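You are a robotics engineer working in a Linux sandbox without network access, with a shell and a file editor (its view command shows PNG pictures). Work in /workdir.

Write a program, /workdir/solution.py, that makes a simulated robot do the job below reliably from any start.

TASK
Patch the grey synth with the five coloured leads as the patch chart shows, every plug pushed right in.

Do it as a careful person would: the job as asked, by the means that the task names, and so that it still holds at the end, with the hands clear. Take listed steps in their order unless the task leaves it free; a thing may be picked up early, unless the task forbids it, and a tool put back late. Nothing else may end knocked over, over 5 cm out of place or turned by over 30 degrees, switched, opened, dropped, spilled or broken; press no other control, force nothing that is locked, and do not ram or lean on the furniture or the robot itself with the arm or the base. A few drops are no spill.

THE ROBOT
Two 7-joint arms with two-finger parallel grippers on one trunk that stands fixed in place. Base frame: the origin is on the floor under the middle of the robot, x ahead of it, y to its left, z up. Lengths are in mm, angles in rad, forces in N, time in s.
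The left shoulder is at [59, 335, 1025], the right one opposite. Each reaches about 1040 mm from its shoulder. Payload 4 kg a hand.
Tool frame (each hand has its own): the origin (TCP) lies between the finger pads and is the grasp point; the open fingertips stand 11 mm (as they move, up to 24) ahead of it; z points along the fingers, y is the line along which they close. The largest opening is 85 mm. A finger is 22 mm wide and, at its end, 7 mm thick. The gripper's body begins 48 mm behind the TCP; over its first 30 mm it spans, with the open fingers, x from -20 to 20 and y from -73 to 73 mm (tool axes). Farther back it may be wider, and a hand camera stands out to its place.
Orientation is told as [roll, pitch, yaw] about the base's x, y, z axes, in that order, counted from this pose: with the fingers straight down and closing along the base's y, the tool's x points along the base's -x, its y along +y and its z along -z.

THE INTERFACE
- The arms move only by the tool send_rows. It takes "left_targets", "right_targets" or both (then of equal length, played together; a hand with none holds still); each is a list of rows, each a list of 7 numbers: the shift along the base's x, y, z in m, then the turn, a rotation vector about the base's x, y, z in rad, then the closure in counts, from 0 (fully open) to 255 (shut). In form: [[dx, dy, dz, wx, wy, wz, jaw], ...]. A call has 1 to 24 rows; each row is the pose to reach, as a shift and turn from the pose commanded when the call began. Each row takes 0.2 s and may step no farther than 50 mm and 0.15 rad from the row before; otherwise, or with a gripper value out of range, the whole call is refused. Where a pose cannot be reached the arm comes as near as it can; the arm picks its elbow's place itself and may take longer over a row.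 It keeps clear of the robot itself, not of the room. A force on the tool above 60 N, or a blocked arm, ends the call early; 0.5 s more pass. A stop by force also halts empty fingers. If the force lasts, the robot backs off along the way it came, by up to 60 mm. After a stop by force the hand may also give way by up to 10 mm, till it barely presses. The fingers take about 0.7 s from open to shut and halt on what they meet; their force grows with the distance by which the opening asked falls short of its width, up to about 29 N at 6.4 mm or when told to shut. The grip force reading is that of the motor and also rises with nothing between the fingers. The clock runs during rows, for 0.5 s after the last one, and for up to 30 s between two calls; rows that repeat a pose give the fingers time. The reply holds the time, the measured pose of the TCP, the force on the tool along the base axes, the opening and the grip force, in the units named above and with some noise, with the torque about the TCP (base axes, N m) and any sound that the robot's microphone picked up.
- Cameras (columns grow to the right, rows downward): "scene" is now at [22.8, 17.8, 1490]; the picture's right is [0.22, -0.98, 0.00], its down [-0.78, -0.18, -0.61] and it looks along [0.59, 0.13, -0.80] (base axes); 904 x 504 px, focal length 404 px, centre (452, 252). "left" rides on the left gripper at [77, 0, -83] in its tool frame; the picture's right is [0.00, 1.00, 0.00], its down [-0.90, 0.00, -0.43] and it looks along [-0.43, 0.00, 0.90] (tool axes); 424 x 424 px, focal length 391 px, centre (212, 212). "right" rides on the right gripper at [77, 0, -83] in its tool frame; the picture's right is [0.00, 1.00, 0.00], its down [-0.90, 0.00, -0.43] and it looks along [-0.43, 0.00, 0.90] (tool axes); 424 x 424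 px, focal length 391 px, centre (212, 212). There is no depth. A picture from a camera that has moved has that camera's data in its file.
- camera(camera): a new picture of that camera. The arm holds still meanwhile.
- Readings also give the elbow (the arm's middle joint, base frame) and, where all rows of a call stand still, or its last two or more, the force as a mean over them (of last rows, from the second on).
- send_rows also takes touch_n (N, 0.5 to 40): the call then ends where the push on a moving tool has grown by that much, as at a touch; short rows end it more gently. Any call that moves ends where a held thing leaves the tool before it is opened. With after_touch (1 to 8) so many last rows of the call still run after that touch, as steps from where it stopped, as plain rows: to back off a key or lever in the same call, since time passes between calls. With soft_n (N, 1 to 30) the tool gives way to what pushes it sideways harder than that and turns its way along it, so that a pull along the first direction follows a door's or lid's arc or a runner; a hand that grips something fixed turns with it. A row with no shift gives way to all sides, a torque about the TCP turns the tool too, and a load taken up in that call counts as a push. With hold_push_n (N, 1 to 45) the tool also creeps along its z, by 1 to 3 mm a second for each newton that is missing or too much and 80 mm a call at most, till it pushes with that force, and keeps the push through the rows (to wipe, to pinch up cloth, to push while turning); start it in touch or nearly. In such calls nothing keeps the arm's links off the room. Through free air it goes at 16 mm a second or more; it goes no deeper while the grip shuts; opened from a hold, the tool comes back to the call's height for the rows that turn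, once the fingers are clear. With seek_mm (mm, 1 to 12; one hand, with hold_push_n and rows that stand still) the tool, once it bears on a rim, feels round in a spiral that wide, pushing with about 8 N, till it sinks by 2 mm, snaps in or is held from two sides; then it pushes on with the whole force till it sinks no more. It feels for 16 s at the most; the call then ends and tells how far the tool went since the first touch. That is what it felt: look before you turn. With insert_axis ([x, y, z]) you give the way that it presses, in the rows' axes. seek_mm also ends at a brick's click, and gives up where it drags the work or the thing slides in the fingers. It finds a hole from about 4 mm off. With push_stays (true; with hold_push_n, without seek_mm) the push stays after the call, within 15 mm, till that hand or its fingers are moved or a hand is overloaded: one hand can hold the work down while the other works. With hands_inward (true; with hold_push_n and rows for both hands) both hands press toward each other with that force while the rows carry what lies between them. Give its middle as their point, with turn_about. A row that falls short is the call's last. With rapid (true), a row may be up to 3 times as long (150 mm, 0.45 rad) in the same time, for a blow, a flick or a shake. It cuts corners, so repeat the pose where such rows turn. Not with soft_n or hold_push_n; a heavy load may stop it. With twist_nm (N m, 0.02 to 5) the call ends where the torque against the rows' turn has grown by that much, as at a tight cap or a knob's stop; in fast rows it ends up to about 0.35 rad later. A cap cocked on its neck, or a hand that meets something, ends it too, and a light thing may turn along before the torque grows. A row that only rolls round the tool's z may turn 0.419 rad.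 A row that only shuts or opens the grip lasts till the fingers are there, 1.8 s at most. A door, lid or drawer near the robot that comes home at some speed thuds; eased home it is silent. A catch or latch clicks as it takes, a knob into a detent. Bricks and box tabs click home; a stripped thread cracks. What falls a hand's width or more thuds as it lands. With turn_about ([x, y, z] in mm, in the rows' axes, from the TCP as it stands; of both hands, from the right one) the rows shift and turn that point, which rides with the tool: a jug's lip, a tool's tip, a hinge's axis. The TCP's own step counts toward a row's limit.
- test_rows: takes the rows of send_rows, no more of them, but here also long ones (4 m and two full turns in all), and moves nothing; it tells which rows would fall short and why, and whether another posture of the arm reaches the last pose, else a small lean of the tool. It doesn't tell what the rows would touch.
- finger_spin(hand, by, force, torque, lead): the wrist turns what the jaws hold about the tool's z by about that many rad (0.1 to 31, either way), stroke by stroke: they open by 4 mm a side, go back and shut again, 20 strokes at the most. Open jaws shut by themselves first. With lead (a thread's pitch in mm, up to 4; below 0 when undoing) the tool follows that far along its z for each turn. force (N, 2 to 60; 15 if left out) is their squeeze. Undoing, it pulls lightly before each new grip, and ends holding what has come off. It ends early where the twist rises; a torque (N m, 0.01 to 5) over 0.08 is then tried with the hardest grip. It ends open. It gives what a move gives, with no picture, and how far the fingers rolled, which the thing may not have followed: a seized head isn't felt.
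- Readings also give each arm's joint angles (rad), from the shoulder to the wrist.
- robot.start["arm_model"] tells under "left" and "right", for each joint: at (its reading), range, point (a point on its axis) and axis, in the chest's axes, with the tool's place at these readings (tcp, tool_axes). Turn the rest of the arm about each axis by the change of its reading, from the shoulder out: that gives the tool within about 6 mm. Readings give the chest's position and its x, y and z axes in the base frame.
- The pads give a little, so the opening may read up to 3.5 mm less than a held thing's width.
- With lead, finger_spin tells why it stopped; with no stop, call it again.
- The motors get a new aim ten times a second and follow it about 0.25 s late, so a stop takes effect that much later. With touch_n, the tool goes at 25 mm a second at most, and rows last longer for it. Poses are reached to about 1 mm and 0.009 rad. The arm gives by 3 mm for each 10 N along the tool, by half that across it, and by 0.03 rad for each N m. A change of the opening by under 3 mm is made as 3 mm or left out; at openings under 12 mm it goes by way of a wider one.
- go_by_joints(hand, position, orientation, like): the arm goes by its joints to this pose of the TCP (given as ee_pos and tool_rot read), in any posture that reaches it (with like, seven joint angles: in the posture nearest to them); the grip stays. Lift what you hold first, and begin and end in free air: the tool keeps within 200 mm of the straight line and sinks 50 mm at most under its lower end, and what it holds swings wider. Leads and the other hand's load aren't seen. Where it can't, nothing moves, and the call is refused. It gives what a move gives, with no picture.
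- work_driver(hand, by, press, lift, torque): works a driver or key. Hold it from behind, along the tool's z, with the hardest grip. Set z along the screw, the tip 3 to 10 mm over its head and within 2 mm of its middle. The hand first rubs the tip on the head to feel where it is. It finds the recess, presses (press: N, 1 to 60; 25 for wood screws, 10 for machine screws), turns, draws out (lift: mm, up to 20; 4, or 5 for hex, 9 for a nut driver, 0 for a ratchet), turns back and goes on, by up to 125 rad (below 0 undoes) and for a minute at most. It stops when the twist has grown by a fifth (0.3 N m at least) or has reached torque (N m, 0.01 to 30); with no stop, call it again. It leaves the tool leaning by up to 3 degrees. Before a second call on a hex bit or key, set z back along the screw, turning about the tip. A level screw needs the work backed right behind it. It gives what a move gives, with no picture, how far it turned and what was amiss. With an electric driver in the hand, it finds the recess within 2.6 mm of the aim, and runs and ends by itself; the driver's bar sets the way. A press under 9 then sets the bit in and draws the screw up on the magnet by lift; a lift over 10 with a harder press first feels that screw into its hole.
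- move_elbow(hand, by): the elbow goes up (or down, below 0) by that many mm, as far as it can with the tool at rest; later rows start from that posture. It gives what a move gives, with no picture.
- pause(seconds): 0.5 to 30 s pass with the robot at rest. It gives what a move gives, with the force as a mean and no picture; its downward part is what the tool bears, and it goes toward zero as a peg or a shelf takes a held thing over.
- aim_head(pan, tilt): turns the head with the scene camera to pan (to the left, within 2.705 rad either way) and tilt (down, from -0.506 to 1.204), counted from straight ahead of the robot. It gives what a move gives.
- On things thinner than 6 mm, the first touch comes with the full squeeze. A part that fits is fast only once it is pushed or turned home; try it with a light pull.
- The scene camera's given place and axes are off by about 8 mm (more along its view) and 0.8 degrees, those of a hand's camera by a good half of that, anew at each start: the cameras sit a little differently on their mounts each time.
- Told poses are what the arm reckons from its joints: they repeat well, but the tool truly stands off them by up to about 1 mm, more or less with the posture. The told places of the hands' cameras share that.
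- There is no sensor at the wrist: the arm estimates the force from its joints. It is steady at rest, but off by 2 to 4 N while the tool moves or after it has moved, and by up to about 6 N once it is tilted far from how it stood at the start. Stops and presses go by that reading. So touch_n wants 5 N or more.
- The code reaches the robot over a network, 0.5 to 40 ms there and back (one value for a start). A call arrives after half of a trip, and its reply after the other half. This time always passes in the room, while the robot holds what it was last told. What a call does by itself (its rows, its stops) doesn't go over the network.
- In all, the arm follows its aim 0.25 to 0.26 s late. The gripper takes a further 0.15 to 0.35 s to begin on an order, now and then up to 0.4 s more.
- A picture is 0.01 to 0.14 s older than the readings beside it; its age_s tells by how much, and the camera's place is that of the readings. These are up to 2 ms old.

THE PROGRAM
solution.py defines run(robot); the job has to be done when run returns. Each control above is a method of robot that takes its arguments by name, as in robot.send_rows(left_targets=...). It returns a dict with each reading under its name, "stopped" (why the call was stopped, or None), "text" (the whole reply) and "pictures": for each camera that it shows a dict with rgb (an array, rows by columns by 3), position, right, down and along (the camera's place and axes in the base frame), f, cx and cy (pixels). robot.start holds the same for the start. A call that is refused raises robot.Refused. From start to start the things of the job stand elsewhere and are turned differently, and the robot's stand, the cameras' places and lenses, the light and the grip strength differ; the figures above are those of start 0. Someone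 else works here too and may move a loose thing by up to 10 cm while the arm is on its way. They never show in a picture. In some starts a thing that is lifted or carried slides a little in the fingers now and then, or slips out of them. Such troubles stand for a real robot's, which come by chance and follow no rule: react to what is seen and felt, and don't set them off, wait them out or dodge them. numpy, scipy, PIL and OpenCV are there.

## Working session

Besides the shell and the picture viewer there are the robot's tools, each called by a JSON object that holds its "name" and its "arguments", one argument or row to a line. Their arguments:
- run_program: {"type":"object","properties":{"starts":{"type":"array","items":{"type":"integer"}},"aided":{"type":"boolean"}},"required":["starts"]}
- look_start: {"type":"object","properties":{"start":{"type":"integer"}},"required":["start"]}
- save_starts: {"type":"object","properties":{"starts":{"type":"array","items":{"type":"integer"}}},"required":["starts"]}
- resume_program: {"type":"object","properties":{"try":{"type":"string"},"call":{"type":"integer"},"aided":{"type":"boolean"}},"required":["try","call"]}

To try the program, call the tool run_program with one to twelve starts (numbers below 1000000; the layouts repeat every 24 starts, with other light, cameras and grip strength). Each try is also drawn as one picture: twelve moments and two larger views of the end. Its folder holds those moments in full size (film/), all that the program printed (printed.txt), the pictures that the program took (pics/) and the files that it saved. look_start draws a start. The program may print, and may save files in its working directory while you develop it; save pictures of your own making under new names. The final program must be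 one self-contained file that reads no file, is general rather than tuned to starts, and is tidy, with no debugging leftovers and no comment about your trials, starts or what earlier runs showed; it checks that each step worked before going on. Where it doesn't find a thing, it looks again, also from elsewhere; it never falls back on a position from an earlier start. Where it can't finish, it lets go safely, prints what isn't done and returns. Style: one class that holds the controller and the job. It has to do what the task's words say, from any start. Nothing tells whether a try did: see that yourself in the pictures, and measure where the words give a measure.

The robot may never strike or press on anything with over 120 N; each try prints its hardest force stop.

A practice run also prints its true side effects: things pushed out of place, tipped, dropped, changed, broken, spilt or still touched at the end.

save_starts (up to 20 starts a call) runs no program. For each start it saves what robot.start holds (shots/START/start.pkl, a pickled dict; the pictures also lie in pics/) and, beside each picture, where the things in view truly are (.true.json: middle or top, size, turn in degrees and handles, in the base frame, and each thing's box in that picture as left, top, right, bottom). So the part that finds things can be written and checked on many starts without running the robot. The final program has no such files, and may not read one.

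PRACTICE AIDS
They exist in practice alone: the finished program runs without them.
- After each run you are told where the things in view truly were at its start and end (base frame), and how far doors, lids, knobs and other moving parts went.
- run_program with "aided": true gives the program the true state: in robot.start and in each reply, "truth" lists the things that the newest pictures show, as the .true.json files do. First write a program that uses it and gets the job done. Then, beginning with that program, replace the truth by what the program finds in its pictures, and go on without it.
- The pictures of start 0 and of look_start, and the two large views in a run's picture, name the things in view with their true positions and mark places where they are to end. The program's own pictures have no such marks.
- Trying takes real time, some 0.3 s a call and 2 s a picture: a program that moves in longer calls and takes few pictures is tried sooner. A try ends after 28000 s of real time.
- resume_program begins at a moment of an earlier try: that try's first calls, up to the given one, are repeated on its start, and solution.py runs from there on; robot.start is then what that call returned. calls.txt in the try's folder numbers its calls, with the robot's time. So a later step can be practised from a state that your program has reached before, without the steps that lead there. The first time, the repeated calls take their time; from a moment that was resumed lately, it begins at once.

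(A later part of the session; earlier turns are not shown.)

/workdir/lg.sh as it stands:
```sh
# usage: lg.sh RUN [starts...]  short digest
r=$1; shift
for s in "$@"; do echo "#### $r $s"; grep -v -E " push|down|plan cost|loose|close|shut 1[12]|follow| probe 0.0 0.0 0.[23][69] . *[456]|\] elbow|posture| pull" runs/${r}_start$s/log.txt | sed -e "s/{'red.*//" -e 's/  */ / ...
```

{"name": "run_program", "arguments": {
  "starts": [2,8,12,16,21,19,4,13,23,17,18,20],
  "aided": true
}}

```text
start 2: the program ran to its end; ended at 965 s after 453 calls; force stops 0; side effects: none; picture: runs/020_start2/film.png
truly, at the start (base frame, mm): green patch lead middle [613.0, 293.0, 733.0]; green plug middle [703.0, 319.0, 736.0], turned -86.0 degrees; green plug middle [706.0, 277.0, 736.0], turned -86.0 degrees; red patch lead middle [463.0, 219.0, 733.0]; red plug middle [557.0, 223.0, 736.0], turned -101.0 degrees; red plug middle [549.0, 181.0, 736.0], turned -101.0 degrees; white patch lead middle [490.0, 142.0, 733.0]; white plug middle [583.0, 137.0, 736.0], turned -106.0 degrees; white plug middle [572.0, 96.0, 736.0], turned -106.0 degrees; yellow patch lead middle [488.0, 61.0, 733.0]; yellow plug middle [581.0, 46.0, 736.0], turned -112.0 degrees; yellow plug middle [565.0, 7.0, 736.0], turned -112.0 degrees; blue patch lead middle [504.0, -106.0, 733.0]; blue plug middle [590.0, -68.0, 736.0], turned -79.0 degrees; blue plug middle [598.0, -109.0, 736.0], turned -79.0 degrees; model head middle [511.0, -256.0, 740.0], turned -60.0 degrees
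truly, at the end (base frame, mm): green patch lead middle [605.0, -2.0, 768.0]; green plug middle [697.0, -7.0, 802.0], turned -76.0 degrees; green plug middle [683.0, 49.0, 767.0], turned 104.0 degrees; red patch lead middle [578.0, 111.0, 767.0]; red plug middle [650.0, 177.0, 802.0], turned -75.0 degrees; red plug middle [673.0, 85.0, 767.0], turned -76.0 degrees; white patch lead middle [626.0, -78.0, 772.0]; white plug middle [711.0, -62.0, 767.0], turned -76.0 degrees; white plug middle [706.0, -44.0, 802.0], turned 104.0 degrees; yellow patch lead middle [593.0, 73.0, 773.0]; yellow plug middle [655.0, 159.0, 767.0], turned -76.0 degrees; yellow plug middle [687.0, 30.0, 802.0], turned 104.0 degrees; blue patch lead middle [602.0, 19.0, 764.0]; blue plug middle [678.0, 67.0, 802.0], turned -76.0 degrees; blue plug middle [692.0, 12.0, 767.0], turned -76.0 degrees; patch synth middle [740.0, 73.0, 780.0], turned -76.0 degrees
filled 10 time 964.8 attempts 13

start 8: the program ran to its end; ended at 1186 s after 637 calls; force stops 0; side effects: none; picture: runs/020_start8/film.png
truly, at the start (base frame, mm): green patch lead middle [596.0, 414.0, 733.0]; green plug middle [687.0, 392.0, 736.0], turned -116.0 degrees; green plug middle [668.0, 354.0, 736.0], turned -116.0 degrees; red patch lead middle [494.0, 269.0, 733.0]; red plug middle [585.0, 295.0, 736.0], turned -87.0 degrees; red plug middle [585.0, 253.0, 736.0], turned -84.0 degrees; white patch lead middle [461.0, 182.0, 733.0]; white plug middle [551.0, 188.0, 736.0], turned -95.0 degrees; white plug middle [553.0, 174.0, 736.0], turned -87.0 degrees; yellow patch lead middle [509.0, 97.0, 736.0]; yellow plug middle [593.0, 111.0, 737.0], turned 108.0 degrees; yellow plug middle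 [602.0, 85.0, 736.0], turned 77.0 degrees; blue patch lead middle [517.0, 23.0, 733.0]; blue plug middle [616.0, 3.0, 736.0], turned -110.0 degrees; blue plug middle [586.0, -27.0, 736.0], turned -106.0 degrees; model head middle [511.0, -206.0, 740.0], turned -60.0 degrees
truly, at the end (base frame, mm): green patch lead middle [596.0, 135.0, 764.0]; green plug middle [687.0, 145.0, 767.0], turned -103.0 degrees; green plug middle [674.0, 90.0, 802.0], turned -103.0 degrees; red patch lead middle [626.0, 253.0, 789.0]; red plug middle [696.0, 182.0, 767.0], turned -103.0 degrees; red plug middle [717.0, 275.0, 802.0], turned 77.0 degrees; white patch lead middle [384.0, -97.0, 619.0]; white plug middle [371.0, -109.0, 464.0], turned -114.0 degrees; white plug middle [437.0, -117.0, 739.0], turned 79.0 degrees; yellow patch lead middle [615.0, 205.0, 773.0]; yellow plug middle [713.0, 256.0, 767.0], turned -103.0 degrees; yellow plug middle [683.0, 127.0, 802.0], turned -103.0 degrees; blue patch lead middle [600.0, 155.0, 765.0]; blue plug middle [678.0, 108.0, 767.0], turned 77.0 degrees; blue plug middle [691.0, 164.0, 802.0], turned -103.0 degrees; patch synth middle [749.0, 141.0, 780.0], turned -103.0 degrees
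Not done: too many attempts failed. Leads not patched: white.
filled 8 time 1186.1 attempts 11

start 12: the program ran to its end; ended at 824 s after 390 calls; force stops 0; side effects: none; picture: runs/020_start12/film.png
truly, at the start (base frame, mm): green patch lead middle [566.0, 462.0, 733.0]; green plug middle [654.0, 492.0, 736.0], turned -83.0 degrees; green plug middle [659.0, 451.0, 736.0], turned -83.0 degrees; red patch lead middle [466.0, 386.0, 733.0]; red plug middle [557.0, 408.0, 736.0], turned -90.0 degrees; red plug middle [557.0, 366.0, 736.0], turned -90.0 degrees; white patch lead middle [512.0, 323.0, 733.0]; white plug middle [605.0, 335.0, 736.0], turned -95.0 degrees; white plug middle [601.0, 293.0, 736.0], turned -95.0 degrees; yellow patch lead middle [506.0, 222.0, 733.0]; yellow plug middle [599.0, 231.0, 736.0], turned -97.0 degrees; yellow plug middle [594.0, 189.0, 736.0], turned -97.0 degrees; blue patch lead middle [499.0, 44.0, 733.0]; blue plug middle [593.0, 51.0, 736.0], turned -100.0 degrees; blue plug middle [586.0, 9.0, 736.0], turned -99.0 degrees; model head middle [461.0, -155.0, 740.0], turned -60.0 degrees
truly, at the end (base frame, mm): green patch lead middle [560.0, 210.0, 784.0]; green plug middle [644.0, 180.0, 802.0], turned 86.0 degrees; green plug middle [648.0, 237.0, 767.0], turned -94.0 degrees; red patch lead middle [571.0, 334.0, 788.0]; red plug middle [651.0, 275.0, 767.0], turned -94.0 degrees; red plug middle [658.0, 369.0, 802.0], turned 86.0 degrees; white patch lead middle [555.0, 145.0, 765.0]; white plug middle [641.0, 142.0, 802.0], turned -94.0 degrees; white plug middle [640.0, 123.0, 767.0], turned -94.0 degrees; yellow patch lead middle [570.0, 292.0, 781.0]; yellow plug middle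 [657.0, 350.0, 767.0], turned 86.0 degrees; yellow plug middle [647.0, 218.0, 802.0], turned -94.0 degrees; blue patch lead middle [562.0, 232.0, 764.0]; blue plug middle [646.0, 199.0, 767.0], turned 86.0 degrees; blue plug middle [650.0, 256.0, 802.0], turned -94.0 degrees; patch synth middle [710.0, 242.0, 780.0], turned -94.0 degrees
filled 10 time 824.1 attempts 11

start 16: the program ran to its end; ended at 946 s after 460 calls; force stops 0; side effects: none; picture: runs/020_start16/film.png
truly, at the start (base frame, mm): green patch lead middle [573.0, 386.0, 733.0]; green plug middle [666.0, 375.0, 736.0], turned -109.0 degrees; green plug middle [652.0, 335.0, 736.0], turned -109.0 degrees; red patch lead middle [462.0, 271.0, 733.0]; red plug middle [553.0, 245.0, 736.0], turned -119.0 degrees; red plug middle [532.0, 209.0, 736.0], turned -119.0 degrees; white patch lead middle [438.0, 120.0, 733.0]; white plug middle [530.0, 136.0, 736.0], turned -93.0 degrees; white plug middle [529.0, 94.0, 736.0], turned -93.0 degrees; yellow patch lead middle [561.0, -124.0, 733.0]; yellow plug middle [627.0, -57.0, 736.0], turned -58.0 degrees; yellow plug middle [650.0, -93.0, 736.0], turned -58.0 degrees; blue patch lead middle [467.0, -146.0, 733.0]; blue plug middle [531.0, -78.0, 736.0], turned -56.0 degrees; blue plug middle [554.0, -113.0, 736.0], turned -57.0 degrees; patch synth middle [659.0, 145.0, 780.0], turned -89.0 degrees
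truly, at the end (base frame, mm): green patch lead middle [513.0, 99.0, 762.0]; green plug middle [598.0, 134.0, 767.0], turned -89.0 degrees; green plug middle [599.0, 77.0, 802.0], turned -89.0 degrees; red patch lead middle [511.0, 209.0, 776.0]; red plug middle [595.0, 267.0, 802.0], turned -88.0 degrees; red plug middle [597.0, 172.0, 767.0], turned -89.0 degrees; white patch lead middle [514.0, 33.0, 764.0]; white plug middle [600.0, 39.0, 802.0], turned -89.0 degrees; white plug middle [601.0, 20.0, 767.0], turned -89.0 degrees; yellow patch lead middle [513.0, 181.0, 776.0]; yellow plug middle [595.0, 248.0, 767.0], turned -89.0 degrees; yellow plug middle [598.0, 115.0, 802.0], turned -89.0 degrees; blue patch lead middle [514.0, 120.0, 770.0]; blue plug middle [599.0, 96.0, 767.0], turned -89.0 degrees; blue plug middle [598.0, 153.0, 802.0], turned -88.0 degrees; patch synth middle [659.0, 145.0, 780.0], turned -89.0 degrees
filled 10 time 946.1 attempts 13

start 21: the program ran to its end; ended at 812 s after 387 calls; force stops 0; side effects: none; picture: runs/020_start21/film.png
truly, at the start (base frame, mm): green patch lead middle [472.0, 360.0, 733.0]; green plug middle [565.0, 360.0, 736.0], turned -103.0 degrees; green plug middle [556.0, 319.0, 736.0], turned -103.0 degrees; red patch lead middle [466.0, 253.0, 733.0]; red plug middle [557.0, 278.0, 736.0], turned -88.0 degrees; red plug middle [558.0, 236.0, 736.0], turned -88.0 degrees; white patch lead middle [494.0, 136.0, 733.0]; white plug middle [578.0, 177.0, 736.0], turned -76.0 degrees; white plug middle [588.0, 136.0, 736.0], turned -76.0 degrees; yellow patch lead middle [510.0, 70.0, 734.0]; yellow plug middle [603.0, 100.0, 736.0], turned -84.0 degrees; yellow plug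 middle [601.0, 54.0, 736.0], turned -84.0 degrees; blue patch lead middle [507.0, 25.0, 734.0]; blue plug middle [600.0, 11.0, 736.0], turned -109.0 degrees; blue plug middle [587.0, -24.0, 736.0], turned -111.0 degrees; model head middle [511.0, -206.0, 740.0], turned -60.0 degrees
truly, at the end (base frame, mm): green patch lead middle [594.0, 203.0, 768.0]; green plug middle [668.0, 147.0, 802.0], turned -110.0 degrees; red patch lead middle [639.0, 315.0, 764.0]; white patch lead middle [572.0, 138.0, 764.0]; white plug middle [654.0, 112.0, 802.0], turned -110.0 degrees; white plug middle [648.0, 94.0, 767.0], turned -110.0 degrees; yellow patch lead middle [627.0, 274.0, 767.0]; yellow plug middle [681.0, 183.0, 802.0], turned -110.0 degrees; yellow plug middle [726.0, 308.0, 767.0], turned 70.0 degrees; blue patch lead middle [604.0, 225.0, 763.0]; blue plug middle [694.0, 219.0, 802.0], turned -110.0 degrees; blue plug middle [674.0, 165.0, 767.0], turned -110.0 degrees; patch synth middle [748.0, 189.0, 780.0], turned -110.0 degrees; model hip block middle [515.0, -310.0, 742.0], turned -78.0 degrees; model head middle [511.0, -206.0, 740.0], turned -60.0 degrees
filled 10 time 811.6 attempts 11

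start 19: the program ran to its end; ended at 1214 s after 610 calls; force stops 0; side effects: none; picture: runs/020_start19/film.png
truly, at the start (base frame, mm): green patch lead middle [516.0, 381.0, 733.0]; green plug middle [605.0, 354.0, 736.0], turned -120.0 degrees; green plug middle [584.0, 317.0, 736.0], turned -120.0 degrees; red patch lead middle [428.0, 256.0, 733.0]; red plug middle [522.0, 243.0, 736.0], turned -111.0 degrees; red plug middle [507.0, 204.0, 736.0], turned -111.0 degrees; white patch lead middle [450.0, 86.0, 733.0]; white plug middle [536.0, 125.0, 736.0], turned -78.0 degrees; white plug middle [544.0, 84.0, 736.0], turned -78.0 degrees; yellow patch lead middle [454.0, 8.0, 733.0]; yellow plug middle [542.0, 40.0, 736.0], turned -83.0 degrees; yellow plug middle [547.0, -1.0, 736.0], turned -83.0 degrees; blue patch lead middle [568.0, -125.0, 733.0]; blue plug middle [662.0, -127.0, 736.0], turned -104.0 degrees; blue plug middle [651.0, -167.0, 736.0], turned -104.0 degrees; patch synth middle [650.0, 102.0, 780.0], turned -92.0 degrees
truly, at the end (base frame, mm): green patch lead middle [504.0, 82.0, 781.0]; green plug middle [586.0, 38.0, 802.0], turned 88.0 degrees; green plug middle [588.0, 95.0, 767.0], turned -92.0 degrees; red patch lead middle [508.0, 188.0, 790.0]; red plug middle [589.0, 133.0, 767.0], turned -92.0 degrees; red plug middle [593.0, 228.0, 802.0], turned 88.0 degrees; white patch lead middle [503.0, -8.0, 760.0]; white plug middle [585.0, 0.0, 802.0], turned -92.0 degrees; white plug middle [584.0, -19.0, 767.0], turned 87.0 degrees; yellow patch lead middle [504.0, 137.0, 776.0]; yellow plug middle [592.0, 208.0, 767.0], turned -92.0 degrees; yellow plug middle [587.0, 76.0, 802.0], turned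 -92.0 degrees; blue patch lead middle [501.0, 92.0, 767.0]; blue plug middle [587.0, 57.0, 767.0], turned 88.0 degrees; blue plug middle [589.0, 114.0, 802.0], turned -92.0 degrees; patch synth middle [650.0, 102.0, 780.0], turned -92.0 degrees
filled 10 time 1214.3 attempts 13

start 4: the program ran to its end; ended at 1660 s after 783 calls; force stops 0; side effects: none; picture: runs/020_start4/film.png
truly, at the start (base frame, mm): green patch lead middle [448.0, 282.0, 733.0]; green plug middle [538.0, 310.0, 736.0], turned -85.0 degrees; green plug middle [541.0, 269.0, 736.0], turned -85.0 degrees; red patch lead middle [410.0, 223.0, 733.0]; red plug middle [504.0, 231.0, 736.0], turned -98.0 degrees; red plug middle [498.0, 189.0, 736.0], turned -98.0 degrees; white patch lead middle [412.0, 152.0, 733.0]; white plug middle [505.0, 150.0, 736.0], turned -104.0 degrees; white plug middle [495.0, 109.0, 736.0], turned -104.0 degrees; yellow patch lead middle [570.0, -114.0, 733.0]; yellow plug middle [653.0, -67.0, 736.0], turned -74.0 degrees; yellow plug middle [664.0, -108.0, 736.0], turned -74.0 degrees; blue patch lead middle [454.0, -96.0, 733.0]; blue plug middle [545.0, -72.0, 736.0], turned -89.0 degrees; blue plug middle [546.0, -114.0, 736.0], turned -89.0 degrees; lamp arm middle [558.0, -238.0, 759.0], turned -100.0 degrees
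truly, at the end (base frame, mm): green patch lead middle [573.0, 93.0, 783.0]; green plug middle [657.0, 65.0, 802.0], turned 86.0 degrees; green plug middle [661.0, 121.0, 767.0], turned -94.0 degrees; red patch lead middle [585.0, 219.0, 784.0]; red plug middle [663.0, 160.0, 767.0], turned -94.0 degrees; red plug middle [670.0, 254.0, 802.0], turned 86.0 degrees; white patch lead middle [573.0, 26.0, 761.0]; white plug middle [653.0, 8.0, 767.0], turned 86.0 degrees; white plug middle [654.0, 27.0, 802.0], turned 87.0 degrees; yellow patch lead middle [579.0, 178.0, 779.0]; yellow plug middle [660.0, 103.0, 802.0], turned -94.0 degrees; yellow plug middle [669.0, 235.0, 767.0], turned 86.0 degrees; blue patch lead middle [574.0, 124.0, 764.0]; blue plug middle [662.0, 141.0, 802.0], turned -94.0 degrees; blue plug middle [658.0, 84.0, 767.0], turned -94.0 degrees; patch synth middle [723.0, 127.0, 780.0], turned -94.0 degrees
filled 10 time 1660.3 attempts 17

start 13: the program ran to its end; ended at 834 s after 395 calls; force stops 0; side effects: none; picture: runs/020_start13/film.png
truly, at the start (base frame, mm): green patch lead middle [591.0, 367.0, 733.0]; green plug middle [676.0, 406.0, 736.0], turned -78.0 degrees; green plug middle [685.0, 365.0, 736.0], turned -78.0 degrees; red patch lead middle [525.0, 209.0, 733.0]; red plug middle [601.0, 263.0, 736.0], turned -68.0 degrees; red plug middle [617.0, 224.0, 736.0], turned -68.0 degrees; white patch lead middle [484.0, 88.0, 734.0]; white plug middle [553.0, 151.0, 736.0], turned -58.0 degrees; white plug middle [573.0, 115.0, 736.0], turned -63.0 degrees; yellow patch lead middle [538.0, 50.0, 733.0]; yellow plug middle [632.0, 55.0, 736.0], turned -100.0 degrees; yellow plug middle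 [625.0, 13.0, 736.0], turned -100.0 degrees; blue patch lead middle [612.0, -125.0, 733.0]; blue plug middle [705.0, -136.0, 736.0], turned -110.0 degrees; blue plug middle [691.0, -175.0, 736.0], turned -110.0 degrees; model head middle [511.0, -255.0, 740.0], turned -60.0 degrees
truly, at the end (base frame, mm): green patch lead middle [605.0, 106.0, 763.0]; green plug middle [696.0, 123.0, 767.0], turned -101.0 degrees; green plug middle [686.0, 67.0, 802.0], turned -101.0 degrees; red patch lead middle [631.0, 228.0, 788.0]; red plug middle [703.0, 160.0, 767.0], turned -101.0 degrees; red plug middle [721.0, 254.0, 802.0], turned 79.0 degrees; white patch lead middle [598.0, 18.0, 797.0]; white plug middle [675.0, 11.0, 767.0], turned -101.0 degrees; white plug middle [679.0, 30.0, 802.0], turned 79.0 degrees; yellow patch lead middle [622.0, 178.0, 766.0]; yellow plug middle [717.0, 235.0, 767.0], turned -100.0 degrees; yellow plug middle [693.0, 104.0, 802.0], turned -101.0 degrees; blue patch lead middle [614.0, 141.0, 779.0]; blue plug middle [689.0, 86.0, 767.0], turned -101.0 degrees; blue plug middle [700.0, 142.0, 802.0], turned 79.0 degrees; patch synth middle [758.0, 121.0, 780.0], turned -101.0 degrees
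filled 10 time 834.3 attempts 11

start 23: the program ran to its end; ended at 960 s after 445 calls; force stops 0; side effects: none; picture: runs/020_start23/film.png
truly, at the start (base frame, mm): green patch lead middle [467.0, 465.0, 733.0]; green plug middle [558.0, 448.0, 736.0], turned -114.0 degrees; green plug middle [542.0, 409.0, 736.0], turned -114.0 degrees; red patch lead middle [487.0, 371.0, 733.0]; red plug middle [579.0, 354.0, 736.0], turned -114.0 degrees; red plug middle [562.0, 316.0, 736.0], turned -114.0 degrees; white patch lead middle [464.0, 246.0, 736.0]; white plug middle [549.0, 263.0, 737.0], turned 107.0 degrees; white plug middle [555.0, 244.0, 736.0], turned 83.0 degrees; yellow patch lead middle [491.0, 156.0, 733.0]; yellow plug middle [586.0, 149.0, 736.0], turned -102.0 degrees; yellow plug middle [572.0, 110.0, 736.0], turned -109.0 degrees; blue patch lead middle [454.0, 45.0, 733.0]; blue plug middle [546.0, 65.0, 736.0], turned -91.0 degrees; blue plug middle [545.0, 23.0, 736.0], turned -91.0 degrees; model head middle [511.0, -156.0, 740.0], turned -60.0 degrees
truly, at the end (base frame, mm): green patch lead middle [599.0, 273.0, 771.0]; green plug middle [675.0, 218.0, 802.0], turned -108.0 degrees; green plug middle [692.0, 273.0, 767.0], turned 72.0 degrees; red patch lead middle [641.0, 388.0, 769.0]; red plug middle [704.0, 309.0, 767.0], turned 72.0 degrees; red plug middle [733.0, 399.0, 802.0], turned 72.0 degrees; white patch lead middle [583.0, 199.0, 763.0]; white plug middle [657.0, 164.0, 767.0], turned 72.0 degrees; white plug middle [663.0, 182.0, 802.0], turned 72.0 degrees; yellow patch lead middle [628.0, 346.0, 775.0]; yellow plug middle [686.0, 255.0, 802.0], turned -108.0 degrees; yellow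 plug middle [727.0, 381.0, 767.0], turned 72.0 degrees; blue patch lead middle [606.0, 292.0, 767.0]; blue plug middle [698.0, 291.0, 802.0], turned -108.0 degrees; blue plug middle [681.0, 236.0, 767.0], turned -108.0 degrees; patch synth middle [754.0, 263.0, 780.0], turned -108.0 degrees
filled 10 time 959.7 attempts 13

start 17: the program ran to its end; ended at 816 s after 404 calls; force stops 0; side effects: none; picture: runs/020_start17/film.png
truly, at the start (base frame, mm): green patch lead middle [504.0, 467.0, 733.0]; green plug middle [597.0, 471.0, 736.0], turned -100.0 degrees; green plug middle [590.0, 430.0, 736.0], turned -100.0 degrees; red patch lead middle [485.0, 385.0, 733.0]; red plug middle [574.0, 352.0, 736.0], turned -124.0 degrees; red plug middle [550.0, 317.0, 736.0], turned -124.0 degrees; white patch lead middle [469.0, 188.0, 733.0]; white plug middle [544.0, 246.0, 736.0], turned -66.0 degrees; white plug middle [560.0, 207.0, 736.0], turned -66.0 degrees; yellow patch lead middle [519.0, 174.0, 733.0]; yellow plug middle [613.0, 160.0, 736.0], turned -111.0 degrees; yellow plug middle [597.0, 121.0, 736.0], turned -111.0 degrees; blue patch lead middle [533.0, 15.0, 733.0]; blue plug middle [613.0, 64.0, 736.0], turned -71.0 degrees; blue plug middle [626.0, 24.0, 736.0], turned -71.0 degrees; black piano key middle [528.0, -596.0, 744.0], turned -93.0 degrees
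truly, at the end (base frame, mm): green patch lead middle [608.0, 176.0, 782.0]; green plug middle [690.0, 142.0, 802.0], turned 82.0 degrees; red patch lead middle [627.0, 299.0, 790.0]; white patch lead middle [599.0, 103.0, 774.0]; white plug middle [683.0, 85.0, 767.0], turned -98.0 degrees; white plug middle [685.0, 104.0, 802.0], turned 82.0 degrees; yellow patch lead middle [620.0, 259.0, 773.0]; yellow plug middle [713.0, 311.0, 767.0], turned -97.0 degrees; yellow plug middle [695.0, 180.0, 802.0], turned -98.0 degrees; blue patch lead middle [610.0, 201.0, 765.0]; blue plug middle [693.0, 161.0, 767.0], turned 82.0 degrees; blue plug middle [700.0, 217.0, 802.0], turned -98.0 degrees; patch synth middle [760.0, 200.0, 780.0], turned -98.0 degrees; model hip block middle [515.0, -260.0, 742.0], turned -78.0 degrees; lamp arm middle [609.0, -137.0, 759.0], turned -100.0 degrees; model head middle [511.0, -155.0, 740.0], turned -60.0 degrees
filled 10 time 816.2 attempts 11

start 18: the program ran to its end; ended at 827 s after 388 calls; force stops 0; side effects: none; picture: runs/020_start18/film.png
truly, at the start (base frame, mm): green patch lead middle [613.0, 478.0, 733.0]; green plug middle [706.0, 476.0, 736.0], turned -104.0 degrees; green plug middle [696.0, 436.0, 736.0], turned -104.0 degrees; red patch lead middle [464.0, 318.0, 733.0]; red plug middle [557.0, 327.0, 736.0], turned -98.0 degrees; red plug middle [552.0, 285.0, 736.0], turned -98.0 degrees; white patch lead middle [457.0, 226.0, 733.0]; white plug middle [548.0, 246.0, 736.0], turned -90.0 degrees; white plug middle [548.0, 204.0, 736.0], turned -90.0 degrees; yellow patch lead middle [457.0, 108.0, 733.0]; yellow plug middle [547.0, 137.0, 736.0], turned -85.0 degrees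; yellow plug middle [550.0, 95.0, 736.0], turned -85.0 degrees; blue patch lead middle [534.0, -32.0, 733.0]; blue plug middle [626.0, -13.0, 736.0], turned -92.0 degrees; blue plug middle [624.0, -55.0, 736.0], turned -92.0 degrees; model head middle [511.0, -156.0, 740.0], turned -60.0 degrees
truly, at the end (base frame, mm): green patch lead middle [587.0, 109.0, 765.0]; green plug middle [667.0, 156.0, 767.0], turned -79.0 degrees; green plug middle [678.0, 100.0, 802.0], turned -79.0 degrees; red patch lead middle [564.0, 224.0, 768.0]; red plug middle [641.0, 287.0, 802.0], turned -79.0 degrees; red plug middle [659.0, 194.0, 767.0], turned -79.0 degrees; white patch lead middle [601.0, 43.0, 765.0]; white plug middle [685.0, 63.0, 802.0], turned -79.0 degrees; white plug middle [689.0, 44.0, 767.0], turned -79.0 degrees; yellow patch lead middle [575.0, 186.0, 772.0]; yellow plug middle [670.0, 138.0, 802.0], turned 101.0 degrees; yellow plug middle [644.0, 268.0, 767.0], turned 101.0 degrees; blue patch lead middle [582.0, 136.0, 763.0]; blue plug middle [663.0, 175.0, 802.0], turned -79.0 degrees; blue plug middle [674.0, 119.0, 767.0], turned -79.0 degrees; patch synth middle [725.0, 178.0, 780.0], turned -79.0 degrees
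filled 10 time 826.7 attempts 11

start 20: the program ran to its end; ended at 703 s after 355 calls; force stops 0; side effects: none; picture: runs/020_start20/film.png
truly, at the start (base frame, mm): green patch lead middle [514.0, 380.0, 733.0]; green plug middle [607.0, 371.0, 736.0], turned -108.0 degrees; green plug middle [594.0, 331.0, 736.0], turned -108.0 degrees; red patch lead middle [558.0, 203.0, 734.0]; red plug middle [639.0, 252.0, 736.0], turned -72.0 degrees; red plug middle [651.0, 211.0, 736.0], turned -70.0 degrees; white patch lead middle [569.0, 195.0, 735.0]; white plug middle [658.0, 160.0, 736.0], turned -121.0 degrees; white plug middle [629.0, 126.0, 736.0], turned -127.0 degrees; yellow patch lead middle [468.0, -17.0, 733.0]; yellow plug middle [527.0, 56.0, 736.0], turned -52.0 degrees; yellow plug middle [553.0, 23.0, 736.0], turned -52.0 degrees; blue patch lead middle [566.0, -62.0, 733.0]; blue plug middle [648.0, -15.0, 736.0], turned -74.0 degrees; blue plug middle [660.0, -56.0, 736.0], turned -74.0 degrees; model head middle [511.0, -256.0, 740.0], turned -60.0 degrees
truly, at the end (base frame, mm): green patch lead middle [611.0, 114.0, 770.0]; green plug middle [700.0, 89.0, 802.0], turned -88.0 degrees; green plug middle [699.0, 146.0, 767.0], turned 92.0 degrees; red patch lead middle [613.0, 233.0, 781.0]; red plug middle [697.0, 184.0, 767.0], turned -88.0 degrees; red plug middle [694.0, 279.0, 802.0], turned 92.0 degrees; white patch lead middle [617.0, 47.0, 760.0]; white plug middle [701.0, 51.0, 802.0], turned -88.0 degrees; white plug middle [702.0, 32.0, 767.0], turned -88.0 degrees; yellow patch lead middle [612.0, 196.0, 786.0]; yellow plug middle [699.0, 127.0, 802.0], turned -89.0 degrees; yellow plug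 middle [695.0, 260.0, 767.0], turned 92.0 degrees; blue patch lead middle [612.0, 135.0, 765.0]; blue plug middle [698.0, 165.0, 802.0], turned -88.0 degrees; blue plug middle [700.0, 108.0, 767.0], turned -88.0 degrees; patch synth middle [760.0, 157.0, 780.0], turned -88.0 degrees
filled 10 time 702.5 attempts 10
```

```bash
cd /workdir && cp -r src src_020 && H=45 sh lg.sh 020 8 4; tail -qn1 runs/020_start*/log.txt | tr '\n' ';'; grep -c "leant" runs/020_start*/log.txt | tr '\n' ' '; echo; grep -c MISPRED runs/020_start*/log.txt | tr '\n' ' '; grep -h "JOINTS OFF" runs/020_start*/log.txt | head -5
```

```text
#### 020 8
 [4] JOINTS OFF [-1. -0.02 -0.93 1.63 -0.02 1.52 0.07] [ 0.23 -0.01 0.23 0.01 -0. -0. -0. ]
[17] MISPREDICTED [ 0.94 0.77 0.48 2.01 -1.55 -0.32 0.57] [ 1.21 0.92 0.92 2.02 -0.98 0.02 -0.1 ]
[23] panel [700.18 153.51 -0.22] [ 1.81 -2.14 -5.88 -0. 0. -0. ] 43 wall 542 edge 390 
[30] == blue 3 (198, 73, -3) room 32 L[199. 105.]
[63] == blue 11 (160, 188, -91) room 33 
[82] probe 0.0 0.0 0.27 [ 5.01 0.93 -1.28] [-5. 0.6 -2.2] roll 0.0
[96] == green 10 (-230, 67, -13) room 35 L[204. 105.]
[132] == green 5 (172, 186, -91) room 44 
[163] == yellow lay []
[165] pinch at (118, 193, 13) (82, 201, -5)
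[170] pinch 1.9
[170] lane [ 60. 150. 340.] [320. 150. 14.]
[184] MISPREDICTED [-0.16 0.21 0.17 1.96 -0.4 0.5 0.62] [-0.59 0.24 -0.35 1.94 -0.11 0.47 0.35]
[185] == yellow 7 (143, 135, 76) room 57 L[104. 105.]
[186] MISPREDICTED [ 0.89 0.85 0.16 1.25 0.23 1.17 -1.98] [ 1.1 0.89 0.58 1.27 -0.11 1.15 -1.75]
[220] == yellow 4 (60, 171, -72) room 22 
[264] == red 9 (-113, 145, 16) room 33 L[-223. 105.]
[300] == red 0 (-181, 189, 93) room 100 
[330] == white lay []
[332] pinch at (32, 218, 25) (4, 228, 1)
[339] pinch 2.9
[339] lane [ 60. 150. 340.] [320. 150. 14.]
[344] stalled [1. 0.7 1.9] 0.0
[352] MISPREDICTED [-0.45 0.23 -0.18 1.95 -0.22 0.48 0.45] [-0.78 0.27 -0.59 1.94 0.07 0.47 0.19]
[353] == white 13 (138, 169, 75) room 66 L[-70. 105.]
[354] MISPREDICTED [ 0.81 0.78 -0.05 1.38 0.4 1.14 -2.14] [ 1.08 0.81 0.44 1.4 0.02 1.08 -1.85]
[389] == white lay [13]
 [398] ['heard: pop']
[403] lane [ 60. 150. 340.] [320. 150. 14.]
[417] inspect b3:-1.1 b11:-0.9 g10:-1.1 g5:-1.1 y7:-0.8 y4:-1.1 r9:-0.9 r0:-1.0
[420] NOT ARRIVED [428.7 -67.2 989.71 0. 0. 0.52] [545.9 35.4 857.8 -0.18 0. 0.74] [ 0.94 0.62 0.28 2.08 -0.89 -0.28 0.36] [210.0, 135.0, 1366.0]
[426] == white lay []
[433] == white lay []
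[440] == white lay []
[447] == white lay []
[453] MISPREDICTED [-0.16 0.22 0.16 1.96 -0.4 0.5 0.61] [-0.56 0.24 -0.32 1.95 -0.14 0.46 0.39]
[454] == white lay []
[460] == white lay []
[467] == white lay []
[474] == white lay []
[480] MISPREDICTED [-0.16 0.22 0.17 1.96 -0.4 0.51 0.62] [-0.58 0.24 -0.35 1.94 -0.1 0.47 0.34]
[481] == white lay []
[487] == white lay []
[494] == white lay []
[501] == white lay []
#### 020 4
 [4] JOINTS OFF [-1. -0.02 -0.93 1.63 -0.01 1.52 0.07] [ 0.19 -0. 0.19 0. 0. -0. -0.01]
[16] MISPREDICTED [ 0.99 0.77 0.39 1.96 -1.86 -0.47 0.75] [ 1.44 1.1 1.18 1.98 -0.96 0.29 -0.35]
[22] panel [674.52 129.08 -0.07] [ 8.92 -4.04 -2.99 -0.01 -0. 0.01] 44 wall 477 edge 347 
[29] == blue 3 (212, 115, 5) room 16 L[184. 105.]
[63] == blue 11 (164, 183, -101) room 83 
[96] == green 10 (-129, 142, 9) room 35 L[203. 105.]
[120] probe 0.0 0.0 0.27 [ 5.09 -0.58 -0.51] [-3.6 2.7 -0.8] roll 0.52
[133] == green 5 (161, 189, -94) room 87 
[163] == yellow 4 (199, 6, 20) room 35 L[-181. 105.]
[198] == yellow 7 (-137, 191, 81) room 31 
[217] probe 0.0 0.0 0.27 [ 5.18 -0.38 0.37] [-4.3 0.7 0.8] roll 0.0
[231] == red 9 (-88, 176, -4) room 22 L[-222. 105.]
[268] == red 0 (-180, 189, 94) room 100 
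[298] == white lay []
[301] pinch at (-14, 206, -8) (-17, 222, -14)
[308] pinch 2.8
[308] lane [ 0. 180. 340.] [260. 180. 14.]
[321] MISPREDICTED [-0.3 0.04 -0.16 2.17 -0.16 0.42 0.27] [-0.73 0.06 -0.61 2.16 -0.09 0.42 0.21]
[322] == white 13 (69, 192, 67) room 45 L[-70. 105.]
[357] == white lay [13]
 [367] ['heard: pop']
[372] lane [ 60. 180. 340.] [320. 180. 14.]
[387] inspect b3:-1.1 b11:-0.5 g10:-0.9 g5:-1.1 y4:-0.7 y7:-0.4 r9:-0.9 r0:-0.9
[394] == white 13 (327, 179, -58) room 43 L[-71. 105.]
[431] == white lay [13]
 [441] ['heard: pop']
[446] lane [ 60. 180. 340.] [320. 180. 14.]
[461] inspect b3:-1.2 b11:-0.6 g10:-1.0 g5:-1.3 y4:-0.8 y7:-0.3 r9:-1.0 r0:-0.9
[468] == white 13 (322, 174, -50) room 54 L[-70. 105.]
[502] == white lay [13]
 [512] ['heard: pop']
[517] lane [ 60. 180. 340.] [320. 180. 14.]
[532] inspect b3:-0.8 b11:-0.2 g10:-0.7 g5:-1.1 y4:-0.5 y7:-0.7 r9:-0.7 r0:-1.0
[539] == white lay []
[541] pinch at (92, 202, -14) (99, 185, -32)
[546] pinch 2.0
[546] lane [150. 210. 340.] [-110. 210. 14.]
[562] == white lay []
[565] pinch at (14, 179, 52) (25, 187, 52)
[572] pinch 2.5
[572] lane [ 60. 180. 340.] [320. 180. 14.]
[587] == white 13 (129, 159, 133) room 68 L[-70. 105.]
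[622] == white 6 (-32, 182, 65) room 26 
[623] MISPREDICTED [ 1.04 0.66 0.54 1.76 0.04 0.83 -1.68] [ 1.22 0.74 0.85 1.77 -0.24 0.85 -1.42]
[636] probe 0.0 0.0 0.27 [ 2.17 0.28 -1.05] [-8.4 2. 0.7] roll 0.0
[390] end 824.1 real 743 elbow -159 10;[395] end 834.3 real 760 elbow -111 10;[460] end 946.1 real 852 elbow -74 10;[404] end 816.2 real 755 elbow -131 10;[388] end 826.7 real 726 elbow -145 10;[610] end 1214.3 real 1129 elbow -103 10;[453] end 964.8 real 826 elbow -88 10;[355] end 702.5 real 652 elbow -72 10;[387] end 811.6 real 707 elbow -130 10;[445] end 959.7 real 868 elbow -129 10;[783] end 1660.3 real 1454 elbow -119 10;[637] end 1186.1 real 966 elbow -131 8;runs/020_start12/log.txt:0 runs/020_start13/log.txt:0 runs/020_start16/log.txt:0 runs/020_start17/log.txt:0 runs/020_start18/log.txt:0 runs/020_start19/log.txt:0 runs/020_start2/log.txt:0 runs/020_start20/log.txt:0 runs/020_start21/log.txt:0 runs/020_start23/log.txt:0 runs/020_start4/log.txt:0 runs/020_start8/log.txt:0 
runs/020_start12/log.txt:2 runs/020_start13/log.txt:1 runs/020_start16/log.txt:8 runs/020_start17/log.txt:0 runs/020_start18/log.txt:1 runs/020_start19/log.txt:0 runs/020_start2/log.txt:2 runs/020_start20/log.txt:1 runs/020_start21/log.txt:1 runs/020_start23/log.txt:0 runs/020_start4/log.txt:5 runs/020_start8/log.txt:12    [6] JOINTS OFF [-1.   -0.02 -0.93  1.63 -0.02  1.52  0.08] [ 0.22 -0.    0.22  0.01 -0.   -0.   -0.01]
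   [4] JOINTS OFF [-1.   -0.02 -0.93  1.63 -0.01  1.52  0.07] [ 0.31 -0.    0.29  0.01  0.01 -0.   -0.02]
   [6] JOINTS OFF [-1.   -0.02 -0.93  1.63 -0.01  1.52  0.07] [ 0.26 -0.    0.26  0.01  0.   -0.01 -0.01]
   [6] JOINTS OFF [-1.   -0.02 -0.93  1.63 -0.01  1.52  0.07] [ 0.28 -0.01  0.27  0.01  0.   -0.   -0.01]
   [6] JOINTS OFF [-1.   -0.02 -0.93  1.63 -0.01  1.52  0.07] [ 0.22 -0.01  0.22  0.01 -0.   -0.   -0.  ]
```

```bash
cd /workdir && cat > mp.py <<'E'
import cv2,numpy as np,sys,re
ims=[]
for a in sys.argv[2:]:
    run,n=a.split(':'); im=cv2.imread(f'runs/{run[:3]}_start{run[4:]}/map{int(n):03d}.png')[150:600,130:830]
    cv2.putText(im,a,(3,16),0,0.6,(255,255,0),1); im[-1]=im[:,-1]=128; ims.append(cv2.resize(im,None,fx=0.7,fy=0.7,interpolation=cv2.INTER_AREA))
c=int(sys.argv[1]); ims+=[ims[0]*0]*(-len(ims)%c)
cv2.imwrite('v/a.png',np.vstack([np.hstack(ims[i:i+c]) for i in range(0,len(ims),c)]))
E
python3 mp.py 3 020_8:353 020_8:389 020_8:426 020_4:357 020_4:431 020_4:502; grep -E "loose|plan cost [0-9]" runs/020_start8/log.txt | head -22 | cut -c1-150 | tail -9;  grep -E "^\[(357|431|502|394|468|539)\] loose" runs/020_start4/log.txt
```

```text
[300] loose R(-181, 189, 93) W(-3, 156, 8) W(15, 164, 15)
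[330] loose W(-3, 155, 9) W(14, 161, 14)
[330] plan cost 0.66
[353] loose W(138, 169, 75) W(320, 151, -14)
[353] plan cost 0.42
[389] loose W(-17, 223, -158)
[426] loose 
[426] plan cost 0.94
[433] loose 
[357] loose W(-42, 203, -170)
[394] loose W(327, 179, -58)
[431] loose W(-60, 206, 174)
[468] loose W(103, 296, 177) W(322, 174, -50)
[502] loose W(-59, 203, 178)
[539] loose W(84, 231, 164) W(327, 173, -66)
```

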